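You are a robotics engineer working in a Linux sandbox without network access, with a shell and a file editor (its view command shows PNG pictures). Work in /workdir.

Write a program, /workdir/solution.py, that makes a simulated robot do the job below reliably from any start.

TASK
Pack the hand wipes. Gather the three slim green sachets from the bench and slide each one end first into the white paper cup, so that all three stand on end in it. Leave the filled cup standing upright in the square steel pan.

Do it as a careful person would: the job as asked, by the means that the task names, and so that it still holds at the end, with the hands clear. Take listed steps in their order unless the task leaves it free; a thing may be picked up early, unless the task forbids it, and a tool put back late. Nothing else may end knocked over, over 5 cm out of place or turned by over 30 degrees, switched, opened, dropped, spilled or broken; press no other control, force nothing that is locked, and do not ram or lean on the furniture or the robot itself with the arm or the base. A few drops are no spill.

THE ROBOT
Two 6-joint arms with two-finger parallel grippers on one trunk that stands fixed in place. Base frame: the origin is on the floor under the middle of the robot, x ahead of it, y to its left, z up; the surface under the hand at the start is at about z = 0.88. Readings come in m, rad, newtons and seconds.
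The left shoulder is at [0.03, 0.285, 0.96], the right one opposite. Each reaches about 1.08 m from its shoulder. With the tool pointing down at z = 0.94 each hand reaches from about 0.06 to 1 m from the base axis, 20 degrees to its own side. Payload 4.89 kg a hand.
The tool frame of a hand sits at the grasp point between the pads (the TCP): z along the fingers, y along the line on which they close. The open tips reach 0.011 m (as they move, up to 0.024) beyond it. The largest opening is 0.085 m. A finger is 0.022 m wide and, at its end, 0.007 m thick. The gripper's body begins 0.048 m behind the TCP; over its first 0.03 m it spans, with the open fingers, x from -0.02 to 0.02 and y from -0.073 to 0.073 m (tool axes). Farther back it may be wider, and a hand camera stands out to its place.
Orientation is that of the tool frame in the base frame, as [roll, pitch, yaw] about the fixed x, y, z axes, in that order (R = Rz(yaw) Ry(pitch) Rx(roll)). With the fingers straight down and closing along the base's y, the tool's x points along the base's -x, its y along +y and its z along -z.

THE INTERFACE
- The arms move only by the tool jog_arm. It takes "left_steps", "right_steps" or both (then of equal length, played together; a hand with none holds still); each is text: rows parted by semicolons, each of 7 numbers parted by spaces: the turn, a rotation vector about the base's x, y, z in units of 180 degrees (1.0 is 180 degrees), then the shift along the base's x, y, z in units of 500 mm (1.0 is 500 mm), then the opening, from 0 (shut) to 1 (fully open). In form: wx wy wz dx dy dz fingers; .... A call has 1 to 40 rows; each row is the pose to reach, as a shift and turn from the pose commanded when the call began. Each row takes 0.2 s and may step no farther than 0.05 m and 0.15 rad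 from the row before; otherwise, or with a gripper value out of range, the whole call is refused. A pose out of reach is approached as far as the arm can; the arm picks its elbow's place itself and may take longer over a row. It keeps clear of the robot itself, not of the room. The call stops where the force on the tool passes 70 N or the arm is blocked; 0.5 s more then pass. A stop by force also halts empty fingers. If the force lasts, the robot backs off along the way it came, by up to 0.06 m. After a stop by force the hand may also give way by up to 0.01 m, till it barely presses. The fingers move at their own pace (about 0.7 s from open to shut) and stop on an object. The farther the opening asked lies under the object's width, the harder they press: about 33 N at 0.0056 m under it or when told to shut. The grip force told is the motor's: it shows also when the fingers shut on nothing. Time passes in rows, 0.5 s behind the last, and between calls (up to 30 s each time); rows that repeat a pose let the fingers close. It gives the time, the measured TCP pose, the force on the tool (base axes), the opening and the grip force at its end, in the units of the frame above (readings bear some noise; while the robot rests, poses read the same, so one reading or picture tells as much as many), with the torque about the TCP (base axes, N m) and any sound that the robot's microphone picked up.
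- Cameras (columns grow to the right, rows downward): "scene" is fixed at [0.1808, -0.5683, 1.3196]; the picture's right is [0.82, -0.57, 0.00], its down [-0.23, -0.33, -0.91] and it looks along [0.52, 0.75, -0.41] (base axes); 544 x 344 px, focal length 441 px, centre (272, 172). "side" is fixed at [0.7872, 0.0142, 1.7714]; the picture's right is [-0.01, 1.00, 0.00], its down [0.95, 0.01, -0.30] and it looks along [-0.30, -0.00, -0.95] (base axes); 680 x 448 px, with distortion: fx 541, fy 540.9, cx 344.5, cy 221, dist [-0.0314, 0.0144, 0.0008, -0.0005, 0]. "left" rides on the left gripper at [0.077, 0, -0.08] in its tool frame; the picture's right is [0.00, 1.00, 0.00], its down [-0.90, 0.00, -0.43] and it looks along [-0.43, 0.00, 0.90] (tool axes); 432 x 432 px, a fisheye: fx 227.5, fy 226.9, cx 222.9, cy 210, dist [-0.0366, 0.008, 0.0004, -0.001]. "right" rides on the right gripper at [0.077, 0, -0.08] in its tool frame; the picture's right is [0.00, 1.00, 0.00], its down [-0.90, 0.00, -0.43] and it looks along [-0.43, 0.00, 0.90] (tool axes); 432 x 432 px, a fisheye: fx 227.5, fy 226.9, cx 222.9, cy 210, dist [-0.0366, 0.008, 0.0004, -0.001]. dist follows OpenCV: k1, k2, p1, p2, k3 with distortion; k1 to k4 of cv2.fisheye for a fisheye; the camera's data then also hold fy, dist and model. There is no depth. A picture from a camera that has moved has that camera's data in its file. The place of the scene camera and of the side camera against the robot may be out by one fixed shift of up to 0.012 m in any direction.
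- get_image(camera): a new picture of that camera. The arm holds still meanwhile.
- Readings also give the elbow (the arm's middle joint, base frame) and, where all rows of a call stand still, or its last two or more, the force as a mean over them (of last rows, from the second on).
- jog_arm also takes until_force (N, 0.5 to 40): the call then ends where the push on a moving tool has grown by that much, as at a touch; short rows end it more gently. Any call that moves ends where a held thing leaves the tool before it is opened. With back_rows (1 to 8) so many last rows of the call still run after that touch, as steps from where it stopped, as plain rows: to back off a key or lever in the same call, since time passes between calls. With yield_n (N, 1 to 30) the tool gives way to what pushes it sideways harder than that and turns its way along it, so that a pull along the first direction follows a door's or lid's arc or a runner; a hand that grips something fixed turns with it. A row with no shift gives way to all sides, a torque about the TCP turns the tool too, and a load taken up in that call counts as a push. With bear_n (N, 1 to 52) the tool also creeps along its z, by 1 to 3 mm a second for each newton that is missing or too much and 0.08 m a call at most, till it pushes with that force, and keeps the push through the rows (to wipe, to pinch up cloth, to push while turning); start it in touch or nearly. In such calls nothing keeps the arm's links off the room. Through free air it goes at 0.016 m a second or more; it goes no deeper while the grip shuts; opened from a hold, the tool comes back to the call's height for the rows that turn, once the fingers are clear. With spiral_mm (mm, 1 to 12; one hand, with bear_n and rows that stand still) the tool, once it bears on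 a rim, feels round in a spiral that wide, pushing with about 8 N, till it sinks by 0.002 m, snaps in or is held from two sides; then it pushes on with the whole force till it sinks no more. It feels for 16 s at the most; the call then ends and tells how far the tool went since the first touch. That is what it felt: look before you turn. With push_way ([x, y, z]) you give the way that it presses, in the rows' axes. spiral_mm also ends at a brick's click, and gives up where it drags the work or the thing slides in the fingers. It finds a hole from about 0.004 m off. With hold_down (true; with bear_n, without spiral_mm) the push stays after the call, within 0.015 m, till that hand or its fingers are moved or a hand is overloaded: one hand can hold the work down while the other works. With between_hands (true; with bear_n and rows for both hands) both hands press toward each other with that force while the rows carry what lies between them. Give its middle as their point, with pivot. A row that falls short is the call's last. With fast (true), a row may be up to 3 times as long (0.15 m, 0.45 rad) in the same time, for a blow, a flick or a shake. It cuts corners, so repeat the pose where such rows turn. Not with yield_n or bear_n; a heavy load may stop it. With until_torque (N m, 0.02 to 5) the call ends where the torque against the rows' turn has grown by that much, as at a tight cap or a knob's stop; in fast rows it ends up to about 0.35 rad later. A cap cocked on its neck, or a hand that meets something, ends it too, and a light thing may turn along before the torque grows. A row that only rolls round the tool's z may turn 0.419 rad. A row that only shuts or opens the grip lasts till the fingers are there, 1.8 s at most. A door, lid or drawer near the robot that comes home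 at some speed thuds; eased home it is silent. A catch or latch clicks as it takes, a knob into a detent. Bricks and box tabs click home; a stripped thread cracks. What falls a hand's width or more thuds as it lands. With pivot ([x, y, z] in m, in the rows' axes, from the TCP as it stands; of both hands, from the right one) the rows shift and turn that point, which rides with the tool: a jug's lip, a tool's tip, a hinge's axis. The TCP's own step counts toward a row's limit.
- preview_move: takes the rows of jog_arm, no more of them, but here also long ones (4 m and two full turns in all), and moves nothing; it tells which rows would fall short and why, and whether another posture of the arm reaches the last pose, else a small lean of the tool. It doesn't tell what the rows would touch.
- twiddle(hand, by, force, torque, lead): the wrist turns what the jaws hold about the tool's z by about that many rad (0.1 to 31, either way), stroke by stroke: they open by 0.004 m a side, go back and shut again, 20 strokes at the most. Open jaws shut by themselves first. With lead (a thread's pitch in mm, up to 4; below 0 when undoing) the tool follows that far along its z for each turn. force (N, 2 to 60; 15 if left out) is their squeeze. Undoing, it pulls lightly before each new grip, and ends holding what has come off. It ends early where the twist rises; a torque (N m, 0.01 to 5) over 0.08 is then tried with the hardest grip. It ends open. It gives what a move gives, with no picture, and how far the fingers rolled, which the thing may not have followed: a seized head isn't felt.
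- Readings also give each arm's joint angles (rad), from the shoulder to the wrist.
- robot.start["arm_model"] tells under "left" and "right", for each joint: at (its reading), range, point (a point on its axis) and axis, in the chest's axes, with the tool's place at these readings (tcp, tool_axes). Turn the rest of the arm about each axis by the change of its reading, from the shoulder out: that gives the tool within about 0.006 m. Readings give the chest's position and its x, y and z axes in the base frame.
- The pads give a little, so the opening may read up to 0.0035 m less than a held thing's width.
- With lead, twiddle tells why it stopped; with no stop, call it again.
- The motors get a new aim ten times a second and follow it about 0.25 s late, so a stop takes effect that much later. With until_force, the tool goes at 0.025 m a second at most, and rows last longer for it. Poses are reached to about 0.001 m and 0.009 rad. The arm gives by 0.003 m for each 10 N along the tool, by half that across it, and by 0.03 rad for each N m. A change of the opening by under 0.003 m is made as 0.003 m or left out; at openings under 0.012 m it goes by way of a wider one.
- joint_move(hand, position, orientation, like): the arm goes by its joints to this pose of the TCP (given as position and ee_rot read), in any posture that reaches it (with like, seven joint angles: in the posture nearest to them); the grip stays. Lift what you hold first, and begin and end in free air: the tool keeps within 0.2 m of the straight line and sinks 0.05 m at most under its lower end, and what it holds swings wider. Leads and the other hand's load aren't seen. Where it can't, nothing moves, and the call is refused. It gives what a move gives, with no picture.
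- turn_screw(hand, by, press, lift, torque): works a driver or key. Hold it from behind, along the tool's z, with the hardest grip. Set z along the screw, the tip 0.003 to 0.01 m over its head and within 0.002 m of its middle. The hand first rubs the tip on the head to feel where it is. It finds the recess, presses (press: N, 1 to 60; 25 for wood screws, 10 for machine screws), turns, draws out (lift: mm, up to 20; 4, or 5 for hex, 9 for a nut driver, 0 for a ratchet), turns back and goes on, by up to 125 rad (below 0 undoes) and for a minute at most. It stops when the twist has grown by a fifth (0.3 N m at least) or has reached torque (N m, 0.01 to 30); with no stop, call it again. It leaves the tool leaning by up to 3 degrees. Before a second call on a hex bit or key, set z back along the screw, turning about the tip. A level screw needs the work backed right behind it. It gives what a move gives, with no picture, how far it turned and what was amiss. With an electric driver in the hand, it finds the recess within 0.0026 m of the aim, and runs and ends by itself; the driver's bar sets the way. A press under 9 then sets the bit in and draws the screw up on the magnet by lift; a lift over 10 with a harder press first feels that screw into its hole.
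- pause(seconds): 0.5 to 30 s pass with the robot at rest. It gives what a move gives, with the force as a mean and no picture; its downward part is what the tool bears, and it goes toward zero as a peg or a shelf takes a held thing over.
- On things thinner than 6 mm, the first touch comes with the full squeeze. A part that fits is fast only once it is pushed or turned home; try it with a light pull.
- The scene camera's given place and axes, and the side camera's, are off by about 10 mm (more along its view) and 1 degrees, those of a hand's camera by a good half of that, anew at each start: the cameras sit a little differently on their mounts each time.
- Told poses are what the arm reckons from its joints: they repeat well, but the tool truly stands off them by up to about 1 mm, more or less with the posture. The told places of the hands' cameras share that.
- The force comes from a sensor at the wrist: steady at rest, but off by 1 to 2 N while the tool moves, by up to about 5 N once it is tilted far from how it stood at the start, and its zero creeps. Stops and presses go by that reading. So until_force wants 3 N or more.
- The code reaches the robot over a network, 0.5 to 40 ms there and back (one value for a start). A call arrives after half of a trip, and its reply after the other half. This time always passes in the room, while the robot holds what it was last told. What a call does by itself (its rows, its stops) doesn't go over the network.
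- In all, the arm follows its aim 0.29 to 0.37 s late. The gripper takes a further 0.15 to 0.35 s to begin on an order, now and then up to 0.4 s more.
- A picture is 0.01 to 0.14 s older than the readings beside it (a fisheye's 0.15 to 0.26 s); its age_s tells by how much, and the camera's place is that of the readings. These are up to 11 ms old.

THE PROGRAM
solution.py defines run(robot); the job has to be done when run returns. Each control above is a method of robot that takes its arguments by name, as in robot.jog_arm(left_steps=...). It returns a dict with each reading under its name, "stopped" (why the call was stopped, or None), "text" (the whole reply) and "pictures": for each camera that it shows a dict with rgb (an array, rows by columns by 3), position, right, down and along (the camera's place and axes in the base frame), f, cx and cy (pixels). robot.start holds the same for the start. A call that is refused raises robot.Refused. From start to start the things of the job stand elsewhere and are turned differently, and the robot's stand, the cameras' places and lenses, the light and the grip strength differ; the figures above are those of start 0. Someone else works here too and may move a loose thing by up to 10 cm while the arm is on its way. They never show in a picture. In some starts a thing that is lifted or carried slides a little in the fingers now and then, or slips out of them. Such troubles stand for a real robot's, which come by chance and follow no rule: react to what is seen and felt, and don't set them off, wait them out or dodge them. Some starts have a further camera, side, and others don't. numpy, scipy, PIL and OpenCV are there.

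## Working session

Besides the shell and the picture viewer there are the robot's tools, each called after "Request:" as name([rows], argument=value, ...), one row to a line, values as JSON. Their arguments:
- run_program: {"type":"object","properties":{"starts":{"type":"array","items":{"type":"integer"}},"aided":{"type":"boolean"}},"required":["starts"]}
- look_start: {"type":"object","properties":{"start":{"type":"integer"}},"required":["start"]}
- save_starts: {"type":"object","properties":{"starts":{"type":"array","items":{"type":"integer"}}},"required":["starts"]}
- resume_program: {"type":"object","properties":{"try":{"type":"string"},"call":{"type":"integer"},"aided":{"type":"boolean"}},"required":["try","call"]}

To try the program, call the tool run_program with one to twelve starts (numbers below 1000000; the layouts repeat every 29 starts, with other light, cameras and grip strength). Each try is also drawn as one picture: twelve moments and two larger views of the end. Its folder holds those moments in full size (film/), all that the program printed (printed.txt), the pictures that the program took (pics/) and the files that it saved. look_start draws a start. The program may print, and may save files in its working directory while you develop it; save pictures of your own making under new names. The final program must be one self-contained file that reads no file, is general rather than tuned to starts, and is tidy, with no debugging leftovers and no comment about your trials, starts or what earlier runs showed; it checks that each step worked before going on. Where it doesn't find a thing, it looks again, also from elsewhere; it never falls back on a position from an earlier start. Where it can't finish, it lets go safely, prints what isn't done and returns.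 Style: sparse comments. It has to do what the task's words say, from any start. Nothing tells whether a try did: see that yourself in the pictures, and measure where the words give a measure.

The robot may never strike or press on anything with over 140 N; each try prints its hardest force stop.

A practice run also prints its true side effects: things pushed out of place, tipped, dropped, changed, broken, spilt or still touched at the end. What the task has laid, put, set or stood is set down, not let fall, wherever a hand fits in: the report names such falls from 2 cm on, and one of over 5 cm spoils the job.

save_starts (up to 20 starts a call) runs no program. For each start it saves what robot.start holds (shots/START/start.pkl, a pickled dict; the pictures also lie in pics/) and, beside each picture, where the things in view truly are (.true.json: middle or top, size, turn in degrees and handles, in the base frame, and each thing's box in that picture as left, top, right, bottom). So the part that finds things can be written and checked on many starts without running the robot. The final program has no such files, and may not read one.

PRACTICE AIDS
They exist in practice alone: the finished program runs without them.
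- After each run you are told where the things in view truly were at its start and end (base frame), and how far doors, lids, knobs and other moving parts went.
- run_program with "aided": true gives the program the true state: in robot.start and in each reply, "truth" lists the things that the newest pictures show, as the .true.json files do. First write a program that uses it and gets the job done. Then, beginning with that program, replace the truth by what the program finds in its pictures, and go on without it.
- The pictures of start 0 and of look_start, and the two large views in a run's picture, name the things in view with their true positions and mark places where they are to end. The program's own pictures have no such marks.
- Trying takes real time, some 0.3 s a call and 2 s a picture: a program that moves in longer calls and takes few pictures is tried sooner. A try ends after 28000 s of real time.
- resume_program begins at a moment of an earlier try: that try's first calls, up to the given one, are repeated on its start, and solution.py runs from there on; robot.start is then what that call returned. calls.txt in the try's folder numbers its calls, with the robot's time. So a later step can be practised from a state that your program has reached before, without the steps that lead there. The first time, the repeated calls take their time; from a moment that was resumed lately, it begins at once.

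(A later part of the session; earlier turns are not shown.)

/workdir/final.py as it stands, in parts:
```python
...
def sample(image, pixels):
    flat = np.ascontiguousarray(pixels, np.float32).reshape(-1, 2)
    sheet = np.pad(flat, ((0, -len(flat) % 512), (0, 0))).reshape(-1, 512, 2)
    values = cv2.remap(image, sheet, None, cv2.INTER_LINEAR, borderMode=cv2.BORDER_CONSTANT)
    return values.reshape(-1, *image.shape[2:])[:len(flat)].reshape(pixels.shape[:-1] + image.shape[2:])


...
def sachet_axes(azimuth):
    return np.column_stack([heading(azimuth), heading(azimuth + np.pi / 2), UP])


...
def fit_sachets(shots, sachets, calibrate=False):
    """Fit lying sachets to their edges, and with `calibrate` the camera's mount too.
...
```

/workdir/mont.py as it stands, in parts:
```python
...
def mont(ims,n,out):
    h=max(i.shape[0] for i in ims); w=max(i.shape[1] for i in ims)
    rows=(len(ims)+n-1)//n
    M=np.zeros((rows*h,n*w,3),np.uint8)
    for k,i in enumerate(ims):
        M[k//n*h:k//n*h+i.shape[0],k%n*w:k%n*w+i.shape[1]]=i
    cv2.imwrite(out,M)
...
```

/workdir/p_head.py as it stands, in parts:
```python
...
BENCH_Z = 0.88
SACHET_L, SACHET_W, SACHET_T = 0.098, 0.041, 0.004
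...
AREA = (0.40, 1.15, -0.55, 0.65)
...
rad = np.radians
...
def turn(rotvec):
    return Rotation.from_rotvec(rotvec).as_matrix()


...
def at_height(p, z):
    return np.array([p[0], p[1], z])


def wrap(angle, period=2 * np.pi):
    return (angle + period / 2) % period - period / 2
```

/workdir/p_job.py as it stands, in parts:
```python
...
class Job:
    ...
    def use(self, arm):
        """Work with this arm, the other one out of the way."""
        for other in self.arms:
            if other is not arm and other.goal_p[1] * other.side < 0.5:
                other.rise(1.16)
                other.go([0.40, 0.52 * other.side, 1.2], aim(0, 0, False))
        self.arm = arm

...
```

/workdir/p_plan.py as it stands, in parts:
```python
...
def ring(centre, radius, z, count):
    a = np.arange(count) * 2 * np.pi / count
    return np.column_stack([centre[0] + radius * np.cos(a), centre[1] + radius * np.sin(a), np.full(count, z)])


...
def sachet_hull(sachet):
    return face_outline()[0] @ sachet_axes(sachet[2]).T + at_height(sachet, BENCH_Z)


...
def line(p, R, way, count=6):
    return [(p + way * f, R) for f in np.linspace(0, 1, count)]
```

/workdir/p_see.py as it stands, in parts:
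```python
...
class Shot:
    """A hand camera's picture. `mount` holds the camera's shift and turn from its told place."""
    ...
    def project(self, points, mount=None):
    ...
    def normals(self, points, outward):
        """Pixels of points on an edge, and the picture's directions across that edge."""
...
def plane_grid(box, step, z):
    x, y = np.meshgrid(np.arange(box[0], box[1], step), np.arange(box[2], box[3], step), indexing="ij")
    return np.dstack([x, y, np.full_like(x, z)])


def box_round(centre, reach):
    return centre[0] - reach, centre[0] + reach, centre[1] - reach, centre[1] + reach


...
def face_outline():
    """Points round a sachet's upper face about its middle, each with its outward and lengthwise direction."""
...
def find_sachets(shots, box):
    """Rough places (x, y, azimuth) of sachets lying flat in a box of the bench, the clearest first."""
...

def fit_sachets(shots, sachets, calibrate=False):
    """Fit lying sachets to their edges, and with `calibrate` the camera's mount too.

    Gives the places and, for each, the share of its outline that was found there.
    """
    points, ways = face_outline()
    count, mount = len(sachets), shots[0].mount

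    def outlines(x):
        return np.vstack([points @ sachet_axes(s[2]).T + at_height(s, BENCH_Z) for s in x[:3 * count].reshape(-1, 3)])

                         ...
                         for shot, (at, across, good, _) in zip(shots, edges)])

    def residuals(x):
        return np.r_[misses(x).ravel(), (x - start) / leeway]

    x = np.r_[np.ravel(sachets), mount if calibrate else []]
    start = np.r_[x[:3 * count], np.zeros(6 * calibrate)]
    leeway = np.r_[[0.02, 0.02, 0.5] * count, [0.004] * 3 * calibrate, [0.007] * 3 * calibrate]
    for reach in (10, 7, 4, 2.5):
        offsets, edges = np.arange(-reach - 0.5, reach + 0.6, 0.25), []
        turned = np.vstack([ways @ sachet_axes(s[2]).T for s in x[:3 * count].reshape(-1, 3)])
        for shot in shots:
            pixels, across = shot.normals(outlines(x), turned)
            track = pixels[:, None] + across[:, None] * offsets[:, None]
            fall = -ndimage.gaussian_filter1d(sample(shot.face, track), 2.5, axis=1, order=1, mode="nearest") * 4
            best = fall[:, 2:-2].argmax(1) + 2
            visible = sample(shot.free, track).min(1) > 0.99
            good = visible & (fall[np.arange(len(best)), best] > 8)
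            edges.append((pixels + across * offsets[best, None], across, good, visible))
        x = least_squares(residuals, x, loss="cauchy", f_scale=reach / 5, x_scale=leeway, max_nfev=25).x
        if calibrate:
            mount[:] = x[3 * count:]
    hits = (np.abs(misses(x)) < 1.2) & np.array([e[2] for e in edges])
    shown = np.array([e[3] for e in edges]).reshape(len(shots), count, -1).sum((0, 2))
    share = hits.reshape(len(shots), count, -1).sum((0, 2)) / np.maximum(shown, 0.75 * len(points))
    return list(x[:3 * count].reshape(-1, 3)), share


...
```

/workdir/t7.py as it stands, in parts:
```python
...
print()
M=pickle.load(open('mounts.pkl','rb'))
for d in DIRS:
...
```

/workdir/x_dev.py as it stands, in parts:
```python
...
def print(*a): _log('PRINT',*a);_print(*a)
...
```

```bash
cd /workdir; grep -v ' look ' runs/007_start100/log.txt | head -22 | cut -c1-260; echo; grep -v ' look ' runs/007_start118/log.txt | head -90 | cut -c1-230
```

```text
  26.6 fit_sachets ([[0.6311, -0.1205, -0.0002], [0.631, -0.0304, 0.0028], [0.6311, 0.0596, -0.0007]], array([0.76, 0.84, 0.85]), 6, array([ 0.0019, -0.0042,  0.0056, -0.0076, -0.0043, -0.0005]))
  53.4 fit_sachets ([[0.6452, 0.0553, 0.0095], [0.6458, -0.0334, 0.0101], [0.6471, -0.1238, 0.0232]], array([0.42, 0.53, 0.38]), 6, array([-0.005 , -0.0003,  0.0015,  0.0042,  0.0151, -0.0039]))
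  53.4 fit_sachets ([[0.6452, 0.0553, 0.0076], [0.6458, -0.0334, 0.0111], [0.647, -0.1236, 0.0212]], array([0.42, 0.5 , 0.39]), 6, '')
  53.4 best_rim ('cup', array([0.8106, 0.155 , 0.    ]), np.float64(0.32), 6)
  53.4 best_rim ('pan', array([1.0516, 0.2686, 1.5828]), np.float64(0.32), 6)
  80.0 fit_sachets ([[0.645, 0.0552, 0.0084], [0.646, -0.0337, 0.0058], [0.6469, -0.1235, 0.0122]], array([0.37, 0.53, 0.47]), 6, '')
  80.0 best_rim ('cup', array([0.8106, 0.1552, 0.    ]), np.float64(0.32), 6)
  80.0 best_rim ('pan', array([1.0514, 0.2678, 1.5828]), np.float64(0.31), 6)
 108.3 fit_sachets ([[0.6314, -0.1203, 0.0012], [0.6312, -0.0303, 0.0017], [0.6313, 0.0597, -0.0003]], array([0.73, 0.81, 0.85]), 6, '')
 108.3 best_rim ('cup', array([0.7982, 0.1578, 0.    ]), np.float64(0.51), 6)
 108.3 best_rim ('pan', array([0.7236, 0.4138, 1.2746]), np.float64(0.63), 6)
 108.3 cheapest ('a sachet', np.float64(0.09), 'left', [array([ 0.6314, -0.1203,  0.0012]), np.float64(0.6981317007977318), array([0.  , 0.  , 0.11])])
 123.0 fit_sachets ([[0.622, -0.1291, 0.0111]], array([0.5]), 1, '')
 123.0 PRINT Looking again: the sachet isn't where it was.
 131.6 fit_sachets ([[0.6472, 0.0591, 0.0573], [0.6487, -0.1223, 0.0093], [0.6477, -0.0322, 0.0245]], array([0.52, 1.  , 0.72]), 1, '')
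 131.6 best_rim ('cup', array([0.8122, 0.1594, 0.    ]), np.float64(0.67), 1)
 131.6 best_rim ('pan', array([0.735 , 0.414 , 1.2866]), np.float64(0.62), 1)
 131.6 cheapest ('a sachet', np.float64(0.09), 'left', [array([0.6472, 0.0591, 0.0573]), np.float64(0.6981317007977318), array([0.  , 0.  , 0.11])])
 140.2 fit_sachets ([[0.6483, 0.0519, 0.0083]], array([0.32]), 1, '')
 140.2 PRINT Looking again: the sachet isn't where it was.
 148.5 fit_sachets ([[0.6535, 0.06, -0.0004], [0.6488, -0.1224, 0.001], [0.6545, -0.0314, 0.0107]], array([0.72, 0.95, 0.8 ]), 1, '')
 148.5 best_rim ('cup', array([0.8124, 0.1592, 0.    ]), np.float64(0.66), 1)

  23.3 fit_sachets ([[0.6813, 0.0099, -0.0031], [0.6811, -0.08, -0.0018], [0.6811, -0.1701, 0.0053]], array([0.86, 0.91, 0.78]), 6, array([-0.0005,  0.0058, -0.0111,  0.0035,  0.0064, -0.003 ]))
  49.9 fit_sachets ([[0.6819, -0.0812, 0.0033], [0.682, 0.0089, -0.0021], [0.6817, -0.1713, -0.0001]], array([0.84, 0.76, 0.75]), 6, array([ 0.0052,  0.0038, -0.0027,  0.0006, -0.0033,  0.009 ]))
  49.9 fit_sachets ([[0.682, 0.0089, -0.0023], [0.6819, -0.0812, 0.0026], [0.6817, -0.1713, -0.0003]], array([0.77, 0.84, 0.75]), 6, '')
  49.9 best_rim ('cup', array([0.9934, 0.0708, 0.    ]), np.float64(0.42), 6)
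  49.9 best_rim ('pan', array([0.7344, 0.2946, 0.4129]), np.float64(0.68), 6)
  49.9 cheapest ('a sachet', np.float64(1.01), 'left', [array([ 0.682 ,  0.0089, -0.0023]), np.float64(0.6981317007977318), array([0.  , 0.  , 0.11])])
  59.9 fit_sachets ([[0.682, 0.0092, -0.0017]], array([1.]), 1, '')
  64.8 feel (np.float64(0.0007), [0.5, -2.2, -2.3], None)
  64.8 fit_sachets ([[0.6818, 0.009, -0.0041]], array([1.]), 1, '')
  66.5 feel (np.float64(0.001), [0.6, -2.3, -2.9], None)
  68.2 feel (np.float64(0.0061), [1.1, -2.3, -2.1], "stopped in row 6 (left hand): the force on the tool changed by as much as was asked; the commanded pose now lies on the row's line, as far along as the tool got")
  70.0 grip (0.036, 0.0408, 19.8)
  80.5 fit_hold (np.float64(40.7), array([0.007, 0.001]), np.float32(0.83))
  80.5 best_rim ('cup', array([0.9904, 0.07  , 0.    ]), np.float64(0.62), 1)
  80.5 sight_cup (np.float64(0.0031), array([0.9904, 0.07  , 0.    ]))
  82.8 sight_cup (np.float64(0.001), array([0.9902, 0.071 , 0.    ]))
  88.7 feel (np.float64(0.0017), [-0.9, -1.5, 1.0], None)
  94.9 grip (0.045, 0.042, 0.0)
  98.2 sight_cup (np.float64(0.0004), array([0.9898, 0.0708, 0.    ]))
  98.2 green_inside 0.294
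 102.8 fit_sachets ([[0.6882, -0.0819, -0.0217], [0.7074, -0.1726, 0.007], [1.1094, 0.0556, -0.0768]], array([0.7 , 0.62, 0.65]), 1, '')
 102.8 best_rim ('cup', array([0.9916, 0.0696, 0.    ]), np.float64(0.54), 1)
 102.8 best_rim ('pan', array([0.735 , 0.2946, 0.4249]), np.float64(0.77), 1)
 102.8 cheapest ('a sachet', np.float64(1.3), 'left', [array([ 0.6882, -0.0819, -0.0217]), np.float64(0.6981317007977318), array([0.  , 0.  , 0.11])])
 111.1 fit_sachets ([[0.6821, -0.081, -0.0058]], array([1.]), 1, '')
 116.0 feel (np.float64(0.0007), [0.4, -2.5, -2.6], None)
 116.0 fit_sachets ([[0.6823, -0.0809, -0.0054]], array([1.]), 1, '')
 117.7 feel (np.float64(0.0008), [0.3, -2.3, -2.5], None)
 119.5 feel (np.float64(0.0063), [1.2, -2.3, -1.7], "stopped in row 6 (left hand): the force on the tool changed by as much as was asked; the commanded pose now lies on the row's line, as far along as the tool got")
 121.3 grip (0.036, 0.0413, 19.9)
 132.1 fit_hold (np.float64(40.7), array([0.004, 0.002]), np.float32(0.85))
 132.1 best_rim ('cup', array([0.9904, 0.07  , 0.    ]), np.float64(0.73), 1)
 132.1 sight_cup (np.float64(0.0013), array([0.9904, 0.07  , 0.    ]))
 134.3 sight_cup (np.float64(0.0016), array([0.9916, 0.071 , 0.    ]))
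 140.2 feel (np.float64(0.001), [-1.0, -1.7, -0.5], None)
 146.4 grip (0.045, 0.0448, 0.0)
 149.7 sight_cup (np.float64(0.0018), array([0.9898, 0.071 , 0.    ]))
 149.7 green_inside 0.309
 154.4 fit_sachets ([[0.682, -0.173, 0.0087], [1.1056, 0.0574, -0.0964]], array([0.88, 0.55]), 1, '')
 154.4 best_rim ('cup', array([0.9906, 0.07  , 0.    ]), np.float64(0.57), 1)
 154.4 best_rim ('pan', array([0.7344, 0.2952, 0.4189]), np.float64(0.78), 1)
 154.4 cheapest ('a sachet', np.float64(0.91), 'left', [array([ 0.682 , -0.173 ,  0.0087]), np.float64(0.6981317007977318), array([0.  , 0.  , 0.11])])
 162.6 fit_sachets ([[0.6819, -0.1708, -0.0036]], array([1.]), 1, '')
 167.5 feel (np.float64(0.0006), [0.8, -2.2, -2.7], None)
 167.5 fit_sachets ([[0.683, -0.1709, -0.0055]], array([1.]), 1, '')
 169.2 feel (np.float64(0.0005), [0.6, -2.0, -2.6], None)
 170.9 feel (np.float64(0.0065), [0.5, -2.6, -1.9], "stopped in row 6 (left hand): the force on the tool changed by as much as was asked; the commanded pose now lies on the row's line, as far along as the tool got")
 172.9 grip (0.036, 0.0408, 20.1)
 183.4 fit_hold (np.float64(41.4), array([0.007, 0.   ]), np.float32(0.89))
 183.4 best_rim ('cup', array([0.99  , 0.0704, 0.    ]), np.float64(0.75), 1)
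 183.4 sight_cup (np.float64(0.0007), array([0.99  , 0.0704, 0.    ]))
 185.7 sight_cup (np.float64(0.001), array([0.9898, 0.0714, 0.    ]))
 191.7 feel (np.float64(0.0006), [-0.4, -1.6, 0.5], None)
 193.5 grip (0.045, 0.0444, 0.0)
 196.7 sight_cup (np.float64(0.0008), array([0.9892, 0.0708, 0.    ]))
 196.7 green_inside 0.322
 201.4 fit_sachets ([[1.1228, 0.0524, 0.524]], array([0.45]), 1, '')
 201.4 best_rim ('cup', array([0.99  , 0.0698, 0.    ]), np.float64(0.55), 1)
 201.4 best_rim ('pan', array([0.7348, 0.2946, 0.4189]), np.float64(0.78), 1)
 201.4 PRINT Looking again: there is no room to take a sachet.
 205.1 fit_sachets ([[1.1164, 0.0134, 0.2961]], array([0.4]), 1, '')
 205.1 best_rim ('cup', array([1.0368, 0.006 , 0.    ]), np.float64(0.59), 1)
 205.1 best_rim ('pan', array([0.735 , 0.2946, 0.4129]), np.float64(0.76), 1)
 205.1 PRINT Looking again: there is no room to take the cup.
 208.0 fit_sachets ([[1.1176, 0.0234, 0.3956]], array([0.42]), 1, '')
 208.0 best_rim ('cup', array([0.9904, 0.07  , 0.    ]), np.float64(0.57), 1)
 208.0 best_rim ('pan', array([0.7352, 0.294 , 0.4129]), np.float64(0.77), 1)
 208.0 PRINT Looking again: there is no room to take a sachet.
 210.8 fit_sachets ([[1.1178, 0.0224, 0.3903]], array([0.45]), 1, '')
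 210.8 best_rim ('cup', array([1.035 , 0.0032, 0.    ]), np.float64(0.58), 1)
 210.8 best_rim ('pan', array([0.735 , 0.2948, 0.4129]), np.float64(0.77), 1)
 210.8 PRINT Looking again: there is no room to take a sachet.
 213.7 fit_sachets ([[1.1158, 0.0223, 0.336]], array([0.45]), 1, '')
 213.7 best_rim ('cup', array([0.99, 0.07, 0.  ]), np.float64(0.56), 1)
 213.7 best_rim ('pan', array([0.735 , 0.2942, 0.4189]), np.float64(0.76), 1)
 213.7 PRINT Looking again: there is no room to take a sachet.
 216.6 fit_sachets ([[1.1183, 0.0227, 0.4078]], array([0.42]), 1, '')
 216.6 best_rim ('cup', array([0.99  , 0.0702, 0.    ]), np.float64(0.59), 1)
 216.6 best_rim ('pan', array([0.735 , 0.2946, 0.4129]), np.float64(0.77), 1)
 216.6 PRINT Looking again: there is no room to take a sachet.
 219.4 fit_sachets ([[1.118, 0.0215, 0.3776]], array([0.45]), 1, '')
 219.4 best_rim ('cup', array([0.99, 0.07, 0.  ]), np.float64(0.57), 1)
 219.4 best_rim ('pan', array([0.735 , 0.2944, 0.4129]), np.float64(0.78), 1)
 219.4 PRINT Looking again: there is no room to take a sachet.
 222.3 fit_sachets ([[1.1177, 0.0216, 0.3919]], array([0.42]), 1, '')
 222.3 best_rim ('cup', array([0.99, 0.07, 0.  ]), np.float64(0.57), 1)
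 222.3 best_rim ('pan', array([0.735 , 0.2944, 0.4129]), np.float64(0.78), 1)
 222.3 PRINT Looking again: there is no room to take a sachet.
 225.1 fit_sachets ([[1.1188, 0.022, 0.425]], array([0.45]), 1, '')
 225.1 best_rim ('cup', array([0.99, 0.07, 0.  ]), np.float64(0.57), 1)
```

```bash
cd /workdir && cat > data.py <<'EOF'
import pickle,glob,sys,time
exec(''.join(open(f).read() for f in('p_head.py','p_arm.py','p_plan.py','p_see.py','p_see2.py','p_job.py')))
np.set_printoptions(precision=1,suppress=True,linewidth=200)
from mont import mont
DIRS=sorted(glob.glob('runs/00[56]_*'))
def load(d): return pickle.load(open(d+'/rec.pkl','rb'))
def mk(r,mount=None,arm=None):
    n=arm or r['arm'];q=r['r']
    return Shot(r['pictures'][n],r['mount'] if mount is None else mount,np.array(q[n+'_position']),Rotation.from_euler('xyz',q[n+'_ee_rot']).as_matrix(),q[n+'_gripper_width'])
def tr(r,name): return [t for t in r['truth'] if t['name']==name]
def lying(r): return [np.array([*t['centre'][:2],rad(t['yaw']+90)]) for t in tr(r,'wipe sachet') if t['centre'][2]<0.886]
def err(s,r):
    L=lying(r);l=min(L,key=lambda l:np.linalg.norm(l[:2]-s[:2]));return np.r_[(s[:2]-l[:2])*1000,np.degrees(wrap(s[2]-l[2],np.pi))]
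def bgr(r): return r['pictures'][r['arm']]['rgb'][...,::-1].copy()
def draw(im,v,pts,c=(0,0,255)):
    for p in v.project(pts): cv2.circle(im,tuple(np.round(p).astype(int).tolist()),0,c,-1)
EOF
cat > t8.py <<'EOF'
exec(open('data.py').read())
R=load('runs/007_start100');ims=[]
for r in R[8:14]:
    v=mk(r,np.zeros(6));im=bgr(r)
    for y in(-.12,-.03,.06): draw(im,v,sachet_hull((.631,y,0)))
    print([(s*[1000,1000,57.3]) for s in find_sachets([v],AREA)])
    ims.append(im)
R=load('runs/007_start118')
L=[r for r in R if r['tag']=='take_stock']
for r in (L[0],L[3]):
    v=mk(r);im=bgr(r);draw(im,v,ring((1.036,.005),.04,.988,40));ims.append(im)
mont(ims,4,'v/a.png')
EOF
timeout 100 python3 t8.py
```

```text
[array([628. ,  53. ,   7.5]), array([628. , -34. ,  -7.5])]
[array([625. ,  53. ,  -7.5]), array([625., -34.,   0.]), array([ 625. , -124. ,    7.5])]
[array([625. ,  56. ,   7.5]), array([622., -31.,   0.]), array([ 619., -121.,    0.])]
[array([643. ,  56. ,   7.5]), array([643., -31.,   0.])]
[array([646.,  62.,   0.])]
[array([ 652. , -124. ,   37.5])]
```

View /workdir/v/a.png

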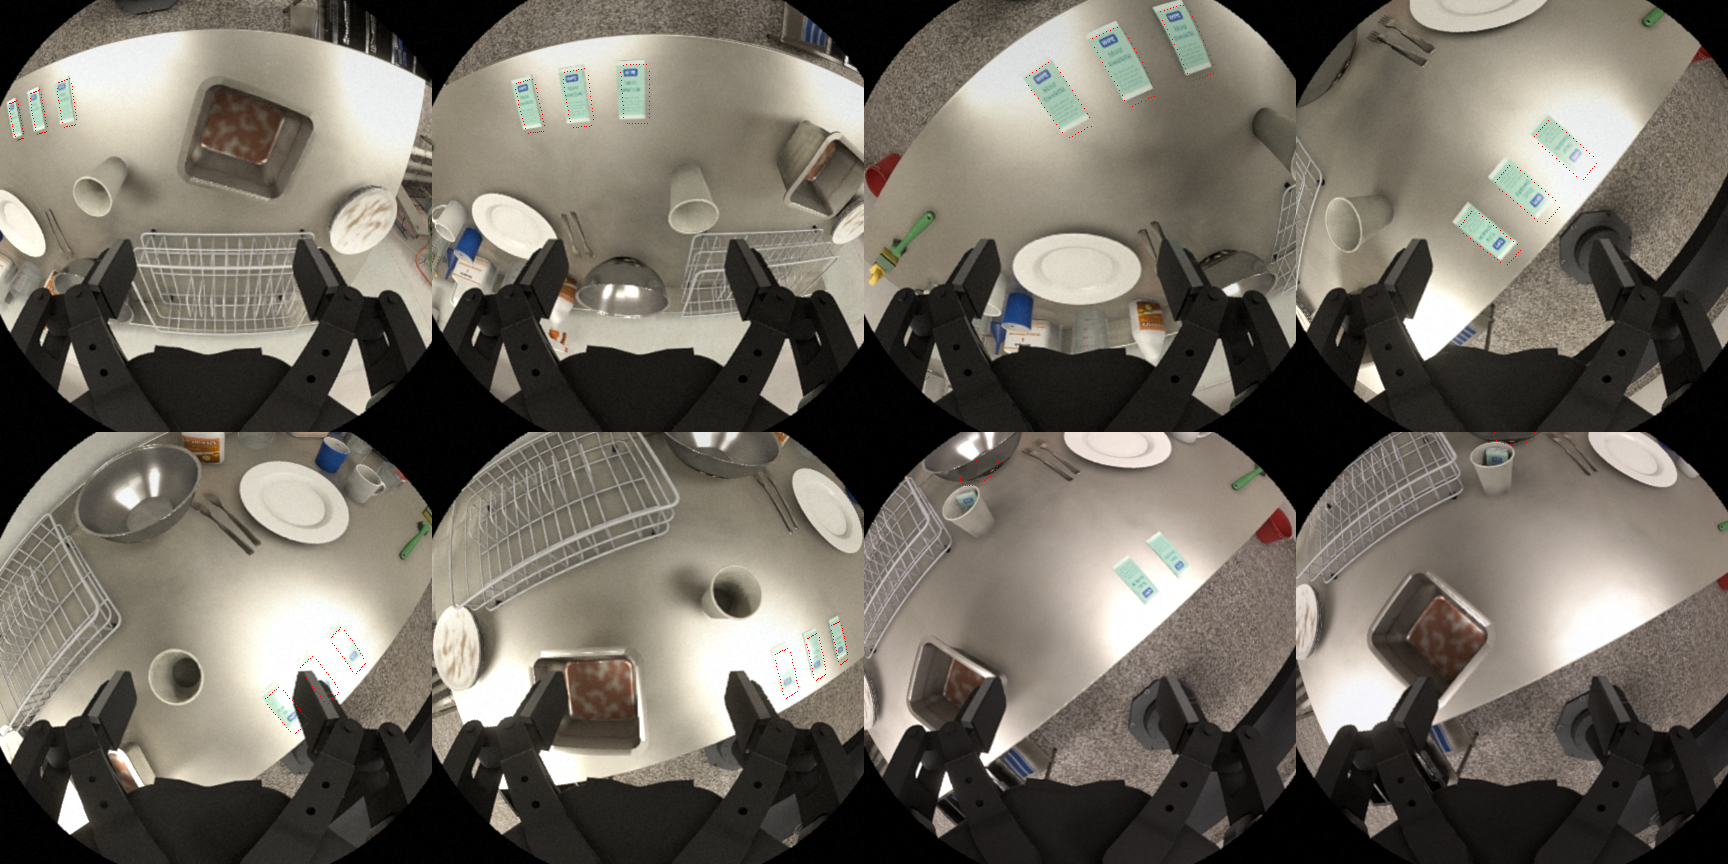

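```bash
cd /workdir && cat > t9.py <<'EOF'
exec(open('data.py').read())
import matplotlib; matplotlib.use('Agg')
import matplotlib.pyplot as plt
M=pickle.load(open('mounts.pkl','rb'))
fig,ax=plt.subplots(4,4,figsize=(16,11))
u=np.arange(-0.07,0.0701,0.0005)
for d in DIRS:
    R=load(d);mount=M[d].copy()
    V=[mk(r,mount) for r in R[1:7]]
    S,_=fit_sachets(V,lying(R[0]))
    s=sorted(S,key=lambda s:s[1])[0]
    H=mk([r for r in R if r['tag']=='hover'][0],mount)
    for j,v in enumerate([V[1],V[2],V[3],H]):
        pts=np.array([[[a,b,SACHET_T] for b in(-0.017,0.017,-0.016,0.016)] for a in u])@sachet_axes(s[2]).T+at_height(s,BENCH_Z)
        px=v.project(pts)
        ax[0,j].plot(u*1e3,sample(v.tint,px).mean(1),lw=.6);ax[1,j].plot(u*1e3,sample(v.face,px).mean(1),lw=.6);ax[2,j].plot(u*1e3,np.exp(sample(v.light,px)).mean(1)-20,lw=.6)
        pts=np.array([[[b,a/2,SACHET_T] for b in(0.03,0.035,0.032,-0.035)] for a in u])@sachet_axes(s[2]).T+at_height(s,BENCH_Z)
        ax[3,j].plot(u*500,sample(v.tint,v.project(pts)).mean(1),lw=.6)
for a in ax.flat: a.grid()
plt.tight_layout();plt.savefig('v/a.png',dpi=90)
EOF
timeout 200 python3 t9.py
```

```text
Traceback (most recent call last):
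  File "/workdir/t9.py", line 2, in <module>
    import matplotlib; matplotlib.use('Agg')
    ^^^^^^^^^^^^^^^^^
ModuleNotFoundError: No module named 'matplotlib'
```

```bash
cd /workdir && cat > t9.py <<'EOF'
exec(open('data.py').read())
M=pickle.load(open('mounts.pkl','rb'))
rng=[(-0.1,0.4),(50,450),(50,260),(-0.1,0.4)]
P=[[np.full((220,400,3),255,np.uint8) for j in range(4)] for i in range(4)]
u=np.arange(-0.07,0.0701,0.0005)
def plot(i,j,y,c):
    lo,hi=rng[i];cv2.polylines(P[i][j],[np.column_stack([(u+0.07)/0.14*400,220-(y-lo)/(hi-lo)*220]).astype(np.int32)],False,c,1,cv2.LINE_AA)
for i in range(4):
    for j in range(4):
        for a in ((-.049,-.04,.04,.049) if i<3 else (-.041,.041)): x=int((a+0.07)/0.14*400);cv2.line(P[i][j],(x,0),(x,220),(200,200,200))
        cv2.rectangle(P[i][j],(0,0),(399,219),(0,0,0));cv2.putText(P[i][j],['tint','face','light','tint across'][i]+str(rng[i]),(3,12),0,.4,(0,0,0))
for n,d in enumerate(DIRS):
    R=load(d);mount=M[d].copy();c=tuple(np.random.RandomState(n).randint(0,220,3).tolist())
    V=[mk(r,mount) for r in R[1:7]]
    S,_=fit_sachets(V,lying(R[0]))
    s=sorted(S,key=lambda s:s[1])[0]
    H=mk([r for r in R if r['tag']=='hover'][0],mount)
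    for j,v in enumerate([V[1],V[2],V[3],H]):
        pts=np.array([[[a,b,SACHET_T] for b in(-0.017,0.017,-0.016,0.016)] for a in u])@sachet_axes(s[2]).T+at_height(s,BENCH_Z)
        px=v.project(pts)
        plot(0,j,sample(v.tint,px).mean(1),c);plot(1,j,sample(v.face,px).mean(1),c);plot(2,j,np.exp(sample(v.light,px)).mean(1)-20,c)
        pts=np.array([[[b,a/2,SACHET_T] for b in(0.03,0.035,0.032,-0.035)] for a in u])@sachet_axes(s[2]).T+at_height(s,BENCH_Z)
        plot(3,j,sample(v.tint,v.project(pts)).mean(1),c)
mont(sum(P,[]),4,'v/a.png')
EOF
timeout 200 python3 t9.py
```

```text
(no output)
```

View /workdir/v/a.png

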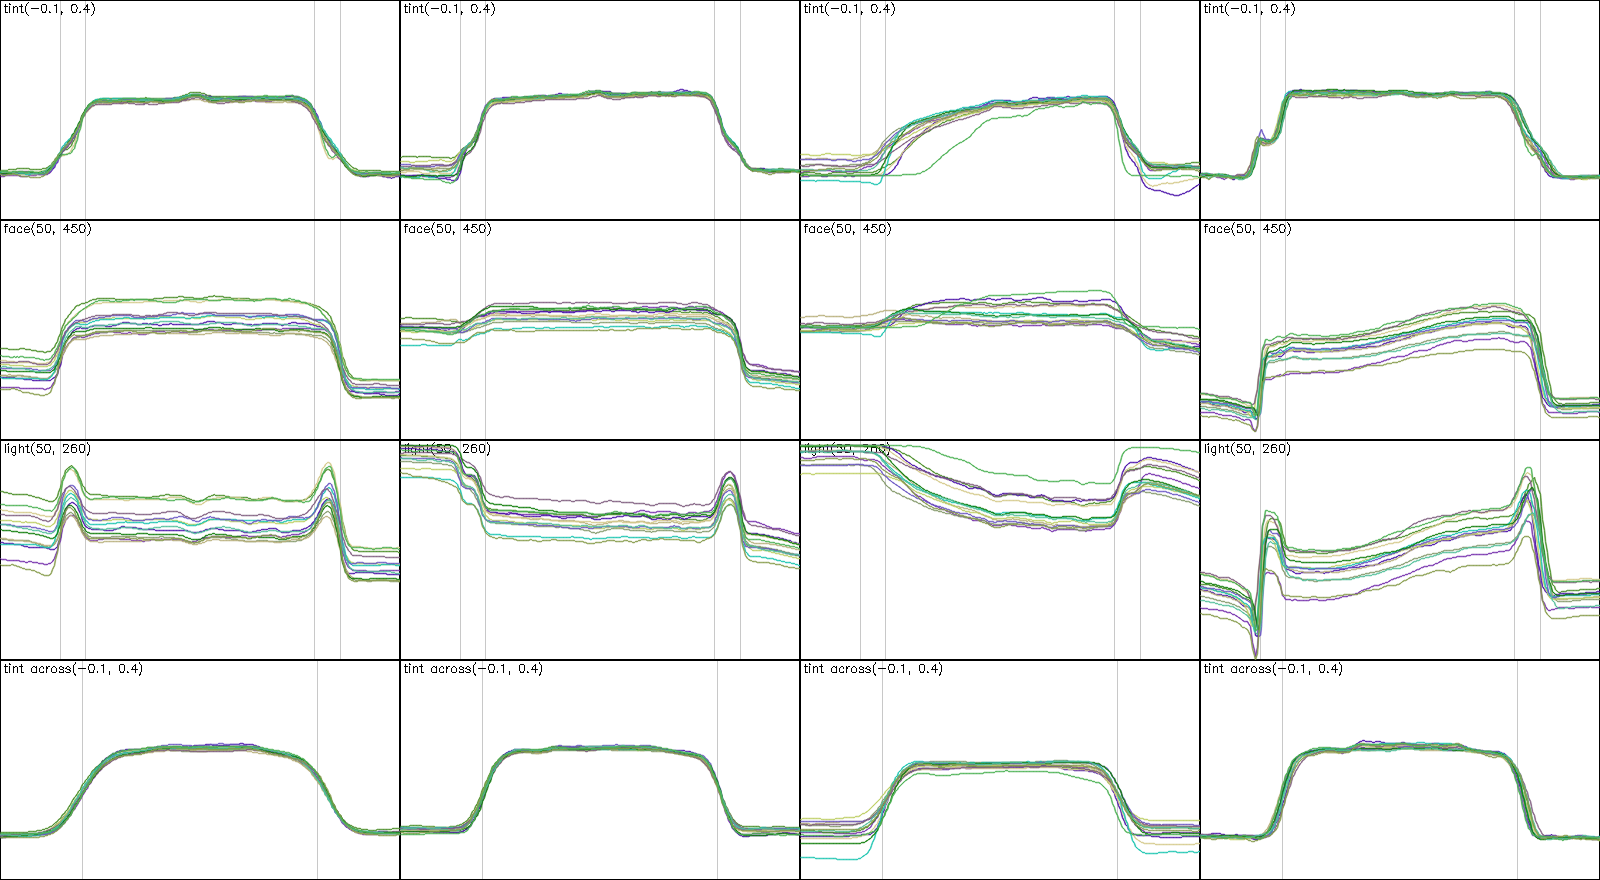

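```bash
cd /workdir && python3 - <<'EOF'
s=open('p_see.py').read()
s=s.replace('''def fit_sachets(shots, sachets, calibrate=False):''','''def match_panel(shot, sachet):
    """A sachet's outline, shifted along the bench to where its green panel stands out most, and that contrast."""
    points, axes = face_outline()[0], sachet_axes(sachet[2])
    middles = plane_grid(box_round(sachet, 0.027), 0.002, BENCH_Z).reshape(-1, 1, 3)
    inner, outer = (shot.project((points * scale) @ axes.T + middles) for scale in ((0.76, 0.8, 1), (1.06, 1.25, 1)))
    free = np.minimum(sample(shot.free, inner), sample(shot.free, outer))
    contrast = ((np.clip(sample(shot.tint, inner), 0, 0.15) - np.clip(sample(shot.tint, outer), 0, 0.15)) * free).mean(1)
    return points @ axes.T + middles[contrast.argmax()], contrast.max() / 0.15


def fit_sachets(shots, sachets, calibrate=False):''')
old=s[s.index("    for reach in (10, 7, 4, 2.5):"):s.index("        x = least_squares(")]
new='''    for stage, reach in enumerate((10, 8, 6, 4, 2.5)):
        offsets, edges = np.arange(-reach - 0.5, reach + 0.6, 0.25), []
        turned = np.vstack([ways @ sachet_axes(s[2]).T for s in x[:3 * count].reshape(-1, 3)])
        for shot in shots:
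            pixels, across = shot.normals(outlines(x), turned)
            if stage == 0:
                matched, contrast = zip(*(match_panel(shot, sachet) for sachet in sachets))
                edges.append((shot.project(np.vstack(matched)), across, np.repeat(contrast, len(points)) > 0.4, None))
                continue
            track = pixels[:, None] + across[:, None] * offsets[:, None]
            fall = -ndimage.gaussian_filter1d(sample(shot.face, track), 2.5, axis=1, order=1, mode="nearest") * 4
            best = fall[:, 2:-2].argmax(1) + 2
            visible = sample(shot.free, track).min(1) > 0.99
            good = visible & (fall[np.arange(len(best)), best] > 8)
            edges.append((pixels + across * offsets[best, None], across, good, visible))
'''
s=s.replace(old,new)
open('p_see.py','w').write(s)
EOF
cat > t10.py <<'EOF'
exec(open('data.py').read())
rs=np.random.RandomState(0)
sets=[(d,load(d)[1:7]) for d in DIRS]
for d in('runs/007_start100','runs/007_start118'):
    R=load(d);sets+= [(d+'R',R[2:8]),(d+'L',R[8:14])]
for d,rr in sets:
    out=[]
    for k in range(7):
        mount=np.zeros(6);e=np.r_[rs.randn(3)*0.004,rs.randn(3)*0.007]*(k>0);V=[]
        for r in rr:
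            p=dict(r['pictures'][r['arm']]);A=np.column_stack([p[k] for k in('right','down','along')])
            p['position']=np.array(p['position'])+A@e[:3];A=A@turn(e[3:]);p['right'],p['down'],p['along']=A.T
            V.append(mk({**r,'pictures':{r['arm']:p}},mount))
        S=find_sachets(V,AREA)[:3]
        if not S: out.append('none');continue
        S,sh=fit_sachets(V,S,True)
        out.append('%d:%.0f/%.2f'%(len(S),np.mean(S,0)[0]*1000,sh.mean()))
    print(d[5:],*out)
EOF
timeout 500 python3 t10.py
```

```text
005_start0 3:580/0.78 3:580/0.79 3:580/0.79 3:579/0.79 2:580/0.82 3:579/0.79 3:579/0.79
005_start2 3:683/0.75 3:683/0.75 3:683/0.75 3:683/0.75 3:683/0.76 3:683/0.75 3:683/0.75
006_start1 3:579/0.82 3:579/0.83 3:579/0.84 3:579/0.83 3:579/0.84 3:579/0.83 3:579/0.82
006_start10 3:584/0.73 3:584/0.73 3:584/0.73 3:584/0.74 3:584/0.74 3:584/0.73 3:584/0.73
006_start12 3:580/0.74 3:580/0.75 3:580/0.74 3:580/0.73 3:580/0.74 3:580/0.75 3:580/0.73
006_start15 3:631/0.71 3:632/0.71 3:632/0.71 3:631/0.71 3:632/0.71 3:631/0.70 3:632/0.72
006_start17 3:582/0.79 3:582/0.80 3:582/0.79 3:582/0.78 3:582/0.80 3:582/0.80 3:582/0.81
006_start19 3:631/0.89 3:631/0.89 3:631/0.88 3:631/0.88 3:631/0.88 3:631/0.88 3:631/0.88
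006_start21 3:633/0.71 3:633/0.71 3:633/0.72 3:633/0.71 3:633/0.72 3:633/0.71 3:633/0.71
006_start25 3:633/0.64 3:633/0.64 3:633/0.65 3:633/0.65 3:633/0.65 3:633/0.64 3:633/0.66
006_start3 3:632/0.79 3:632/0.79 3:632/0.80 3:632/0.80 3:632/0.79 3:632/0.80 3:632/0.79
006_start4 3:631/0.74 3:631/0.74 3:631/0.75 3:631/0.75 3:631/0.75 3:631/0.76 3:631/0.74
006_start5 3:580/0.84 3:580/0.86 3:580/0.84 3:580/0.83 3:580/0.85 3:580/0.83 3:580/0.83
006_start7 3:630/0.75 3:630/0.75 3:630/0.75 3:630/0.75 3:640/0.60 3:630/0.75 3:630/0.75
007_start100R 3:631/0.82 3:631/0.82 3:631/0.82 3:631/0.82 3:631/0.81 3:631/0.81 3:631/0.82
007_start100L 3:633/0.68 3:633/0.67 3:633/0.68 3:633/0.68 3:633/0.68 3:633/0.67 3:633/0.69
007_start118R 3:681/0.85 3:681/0.83 3:681/0.83 3:681/0.85 3:681/0.84 3:681/0.85 3:681/0.84
007_start118L 3:682/0.78 3:682/0.78 3:682/0.79 3:682/0.78 3:682/0.78 3:682/0.78 3:682/0.77
```

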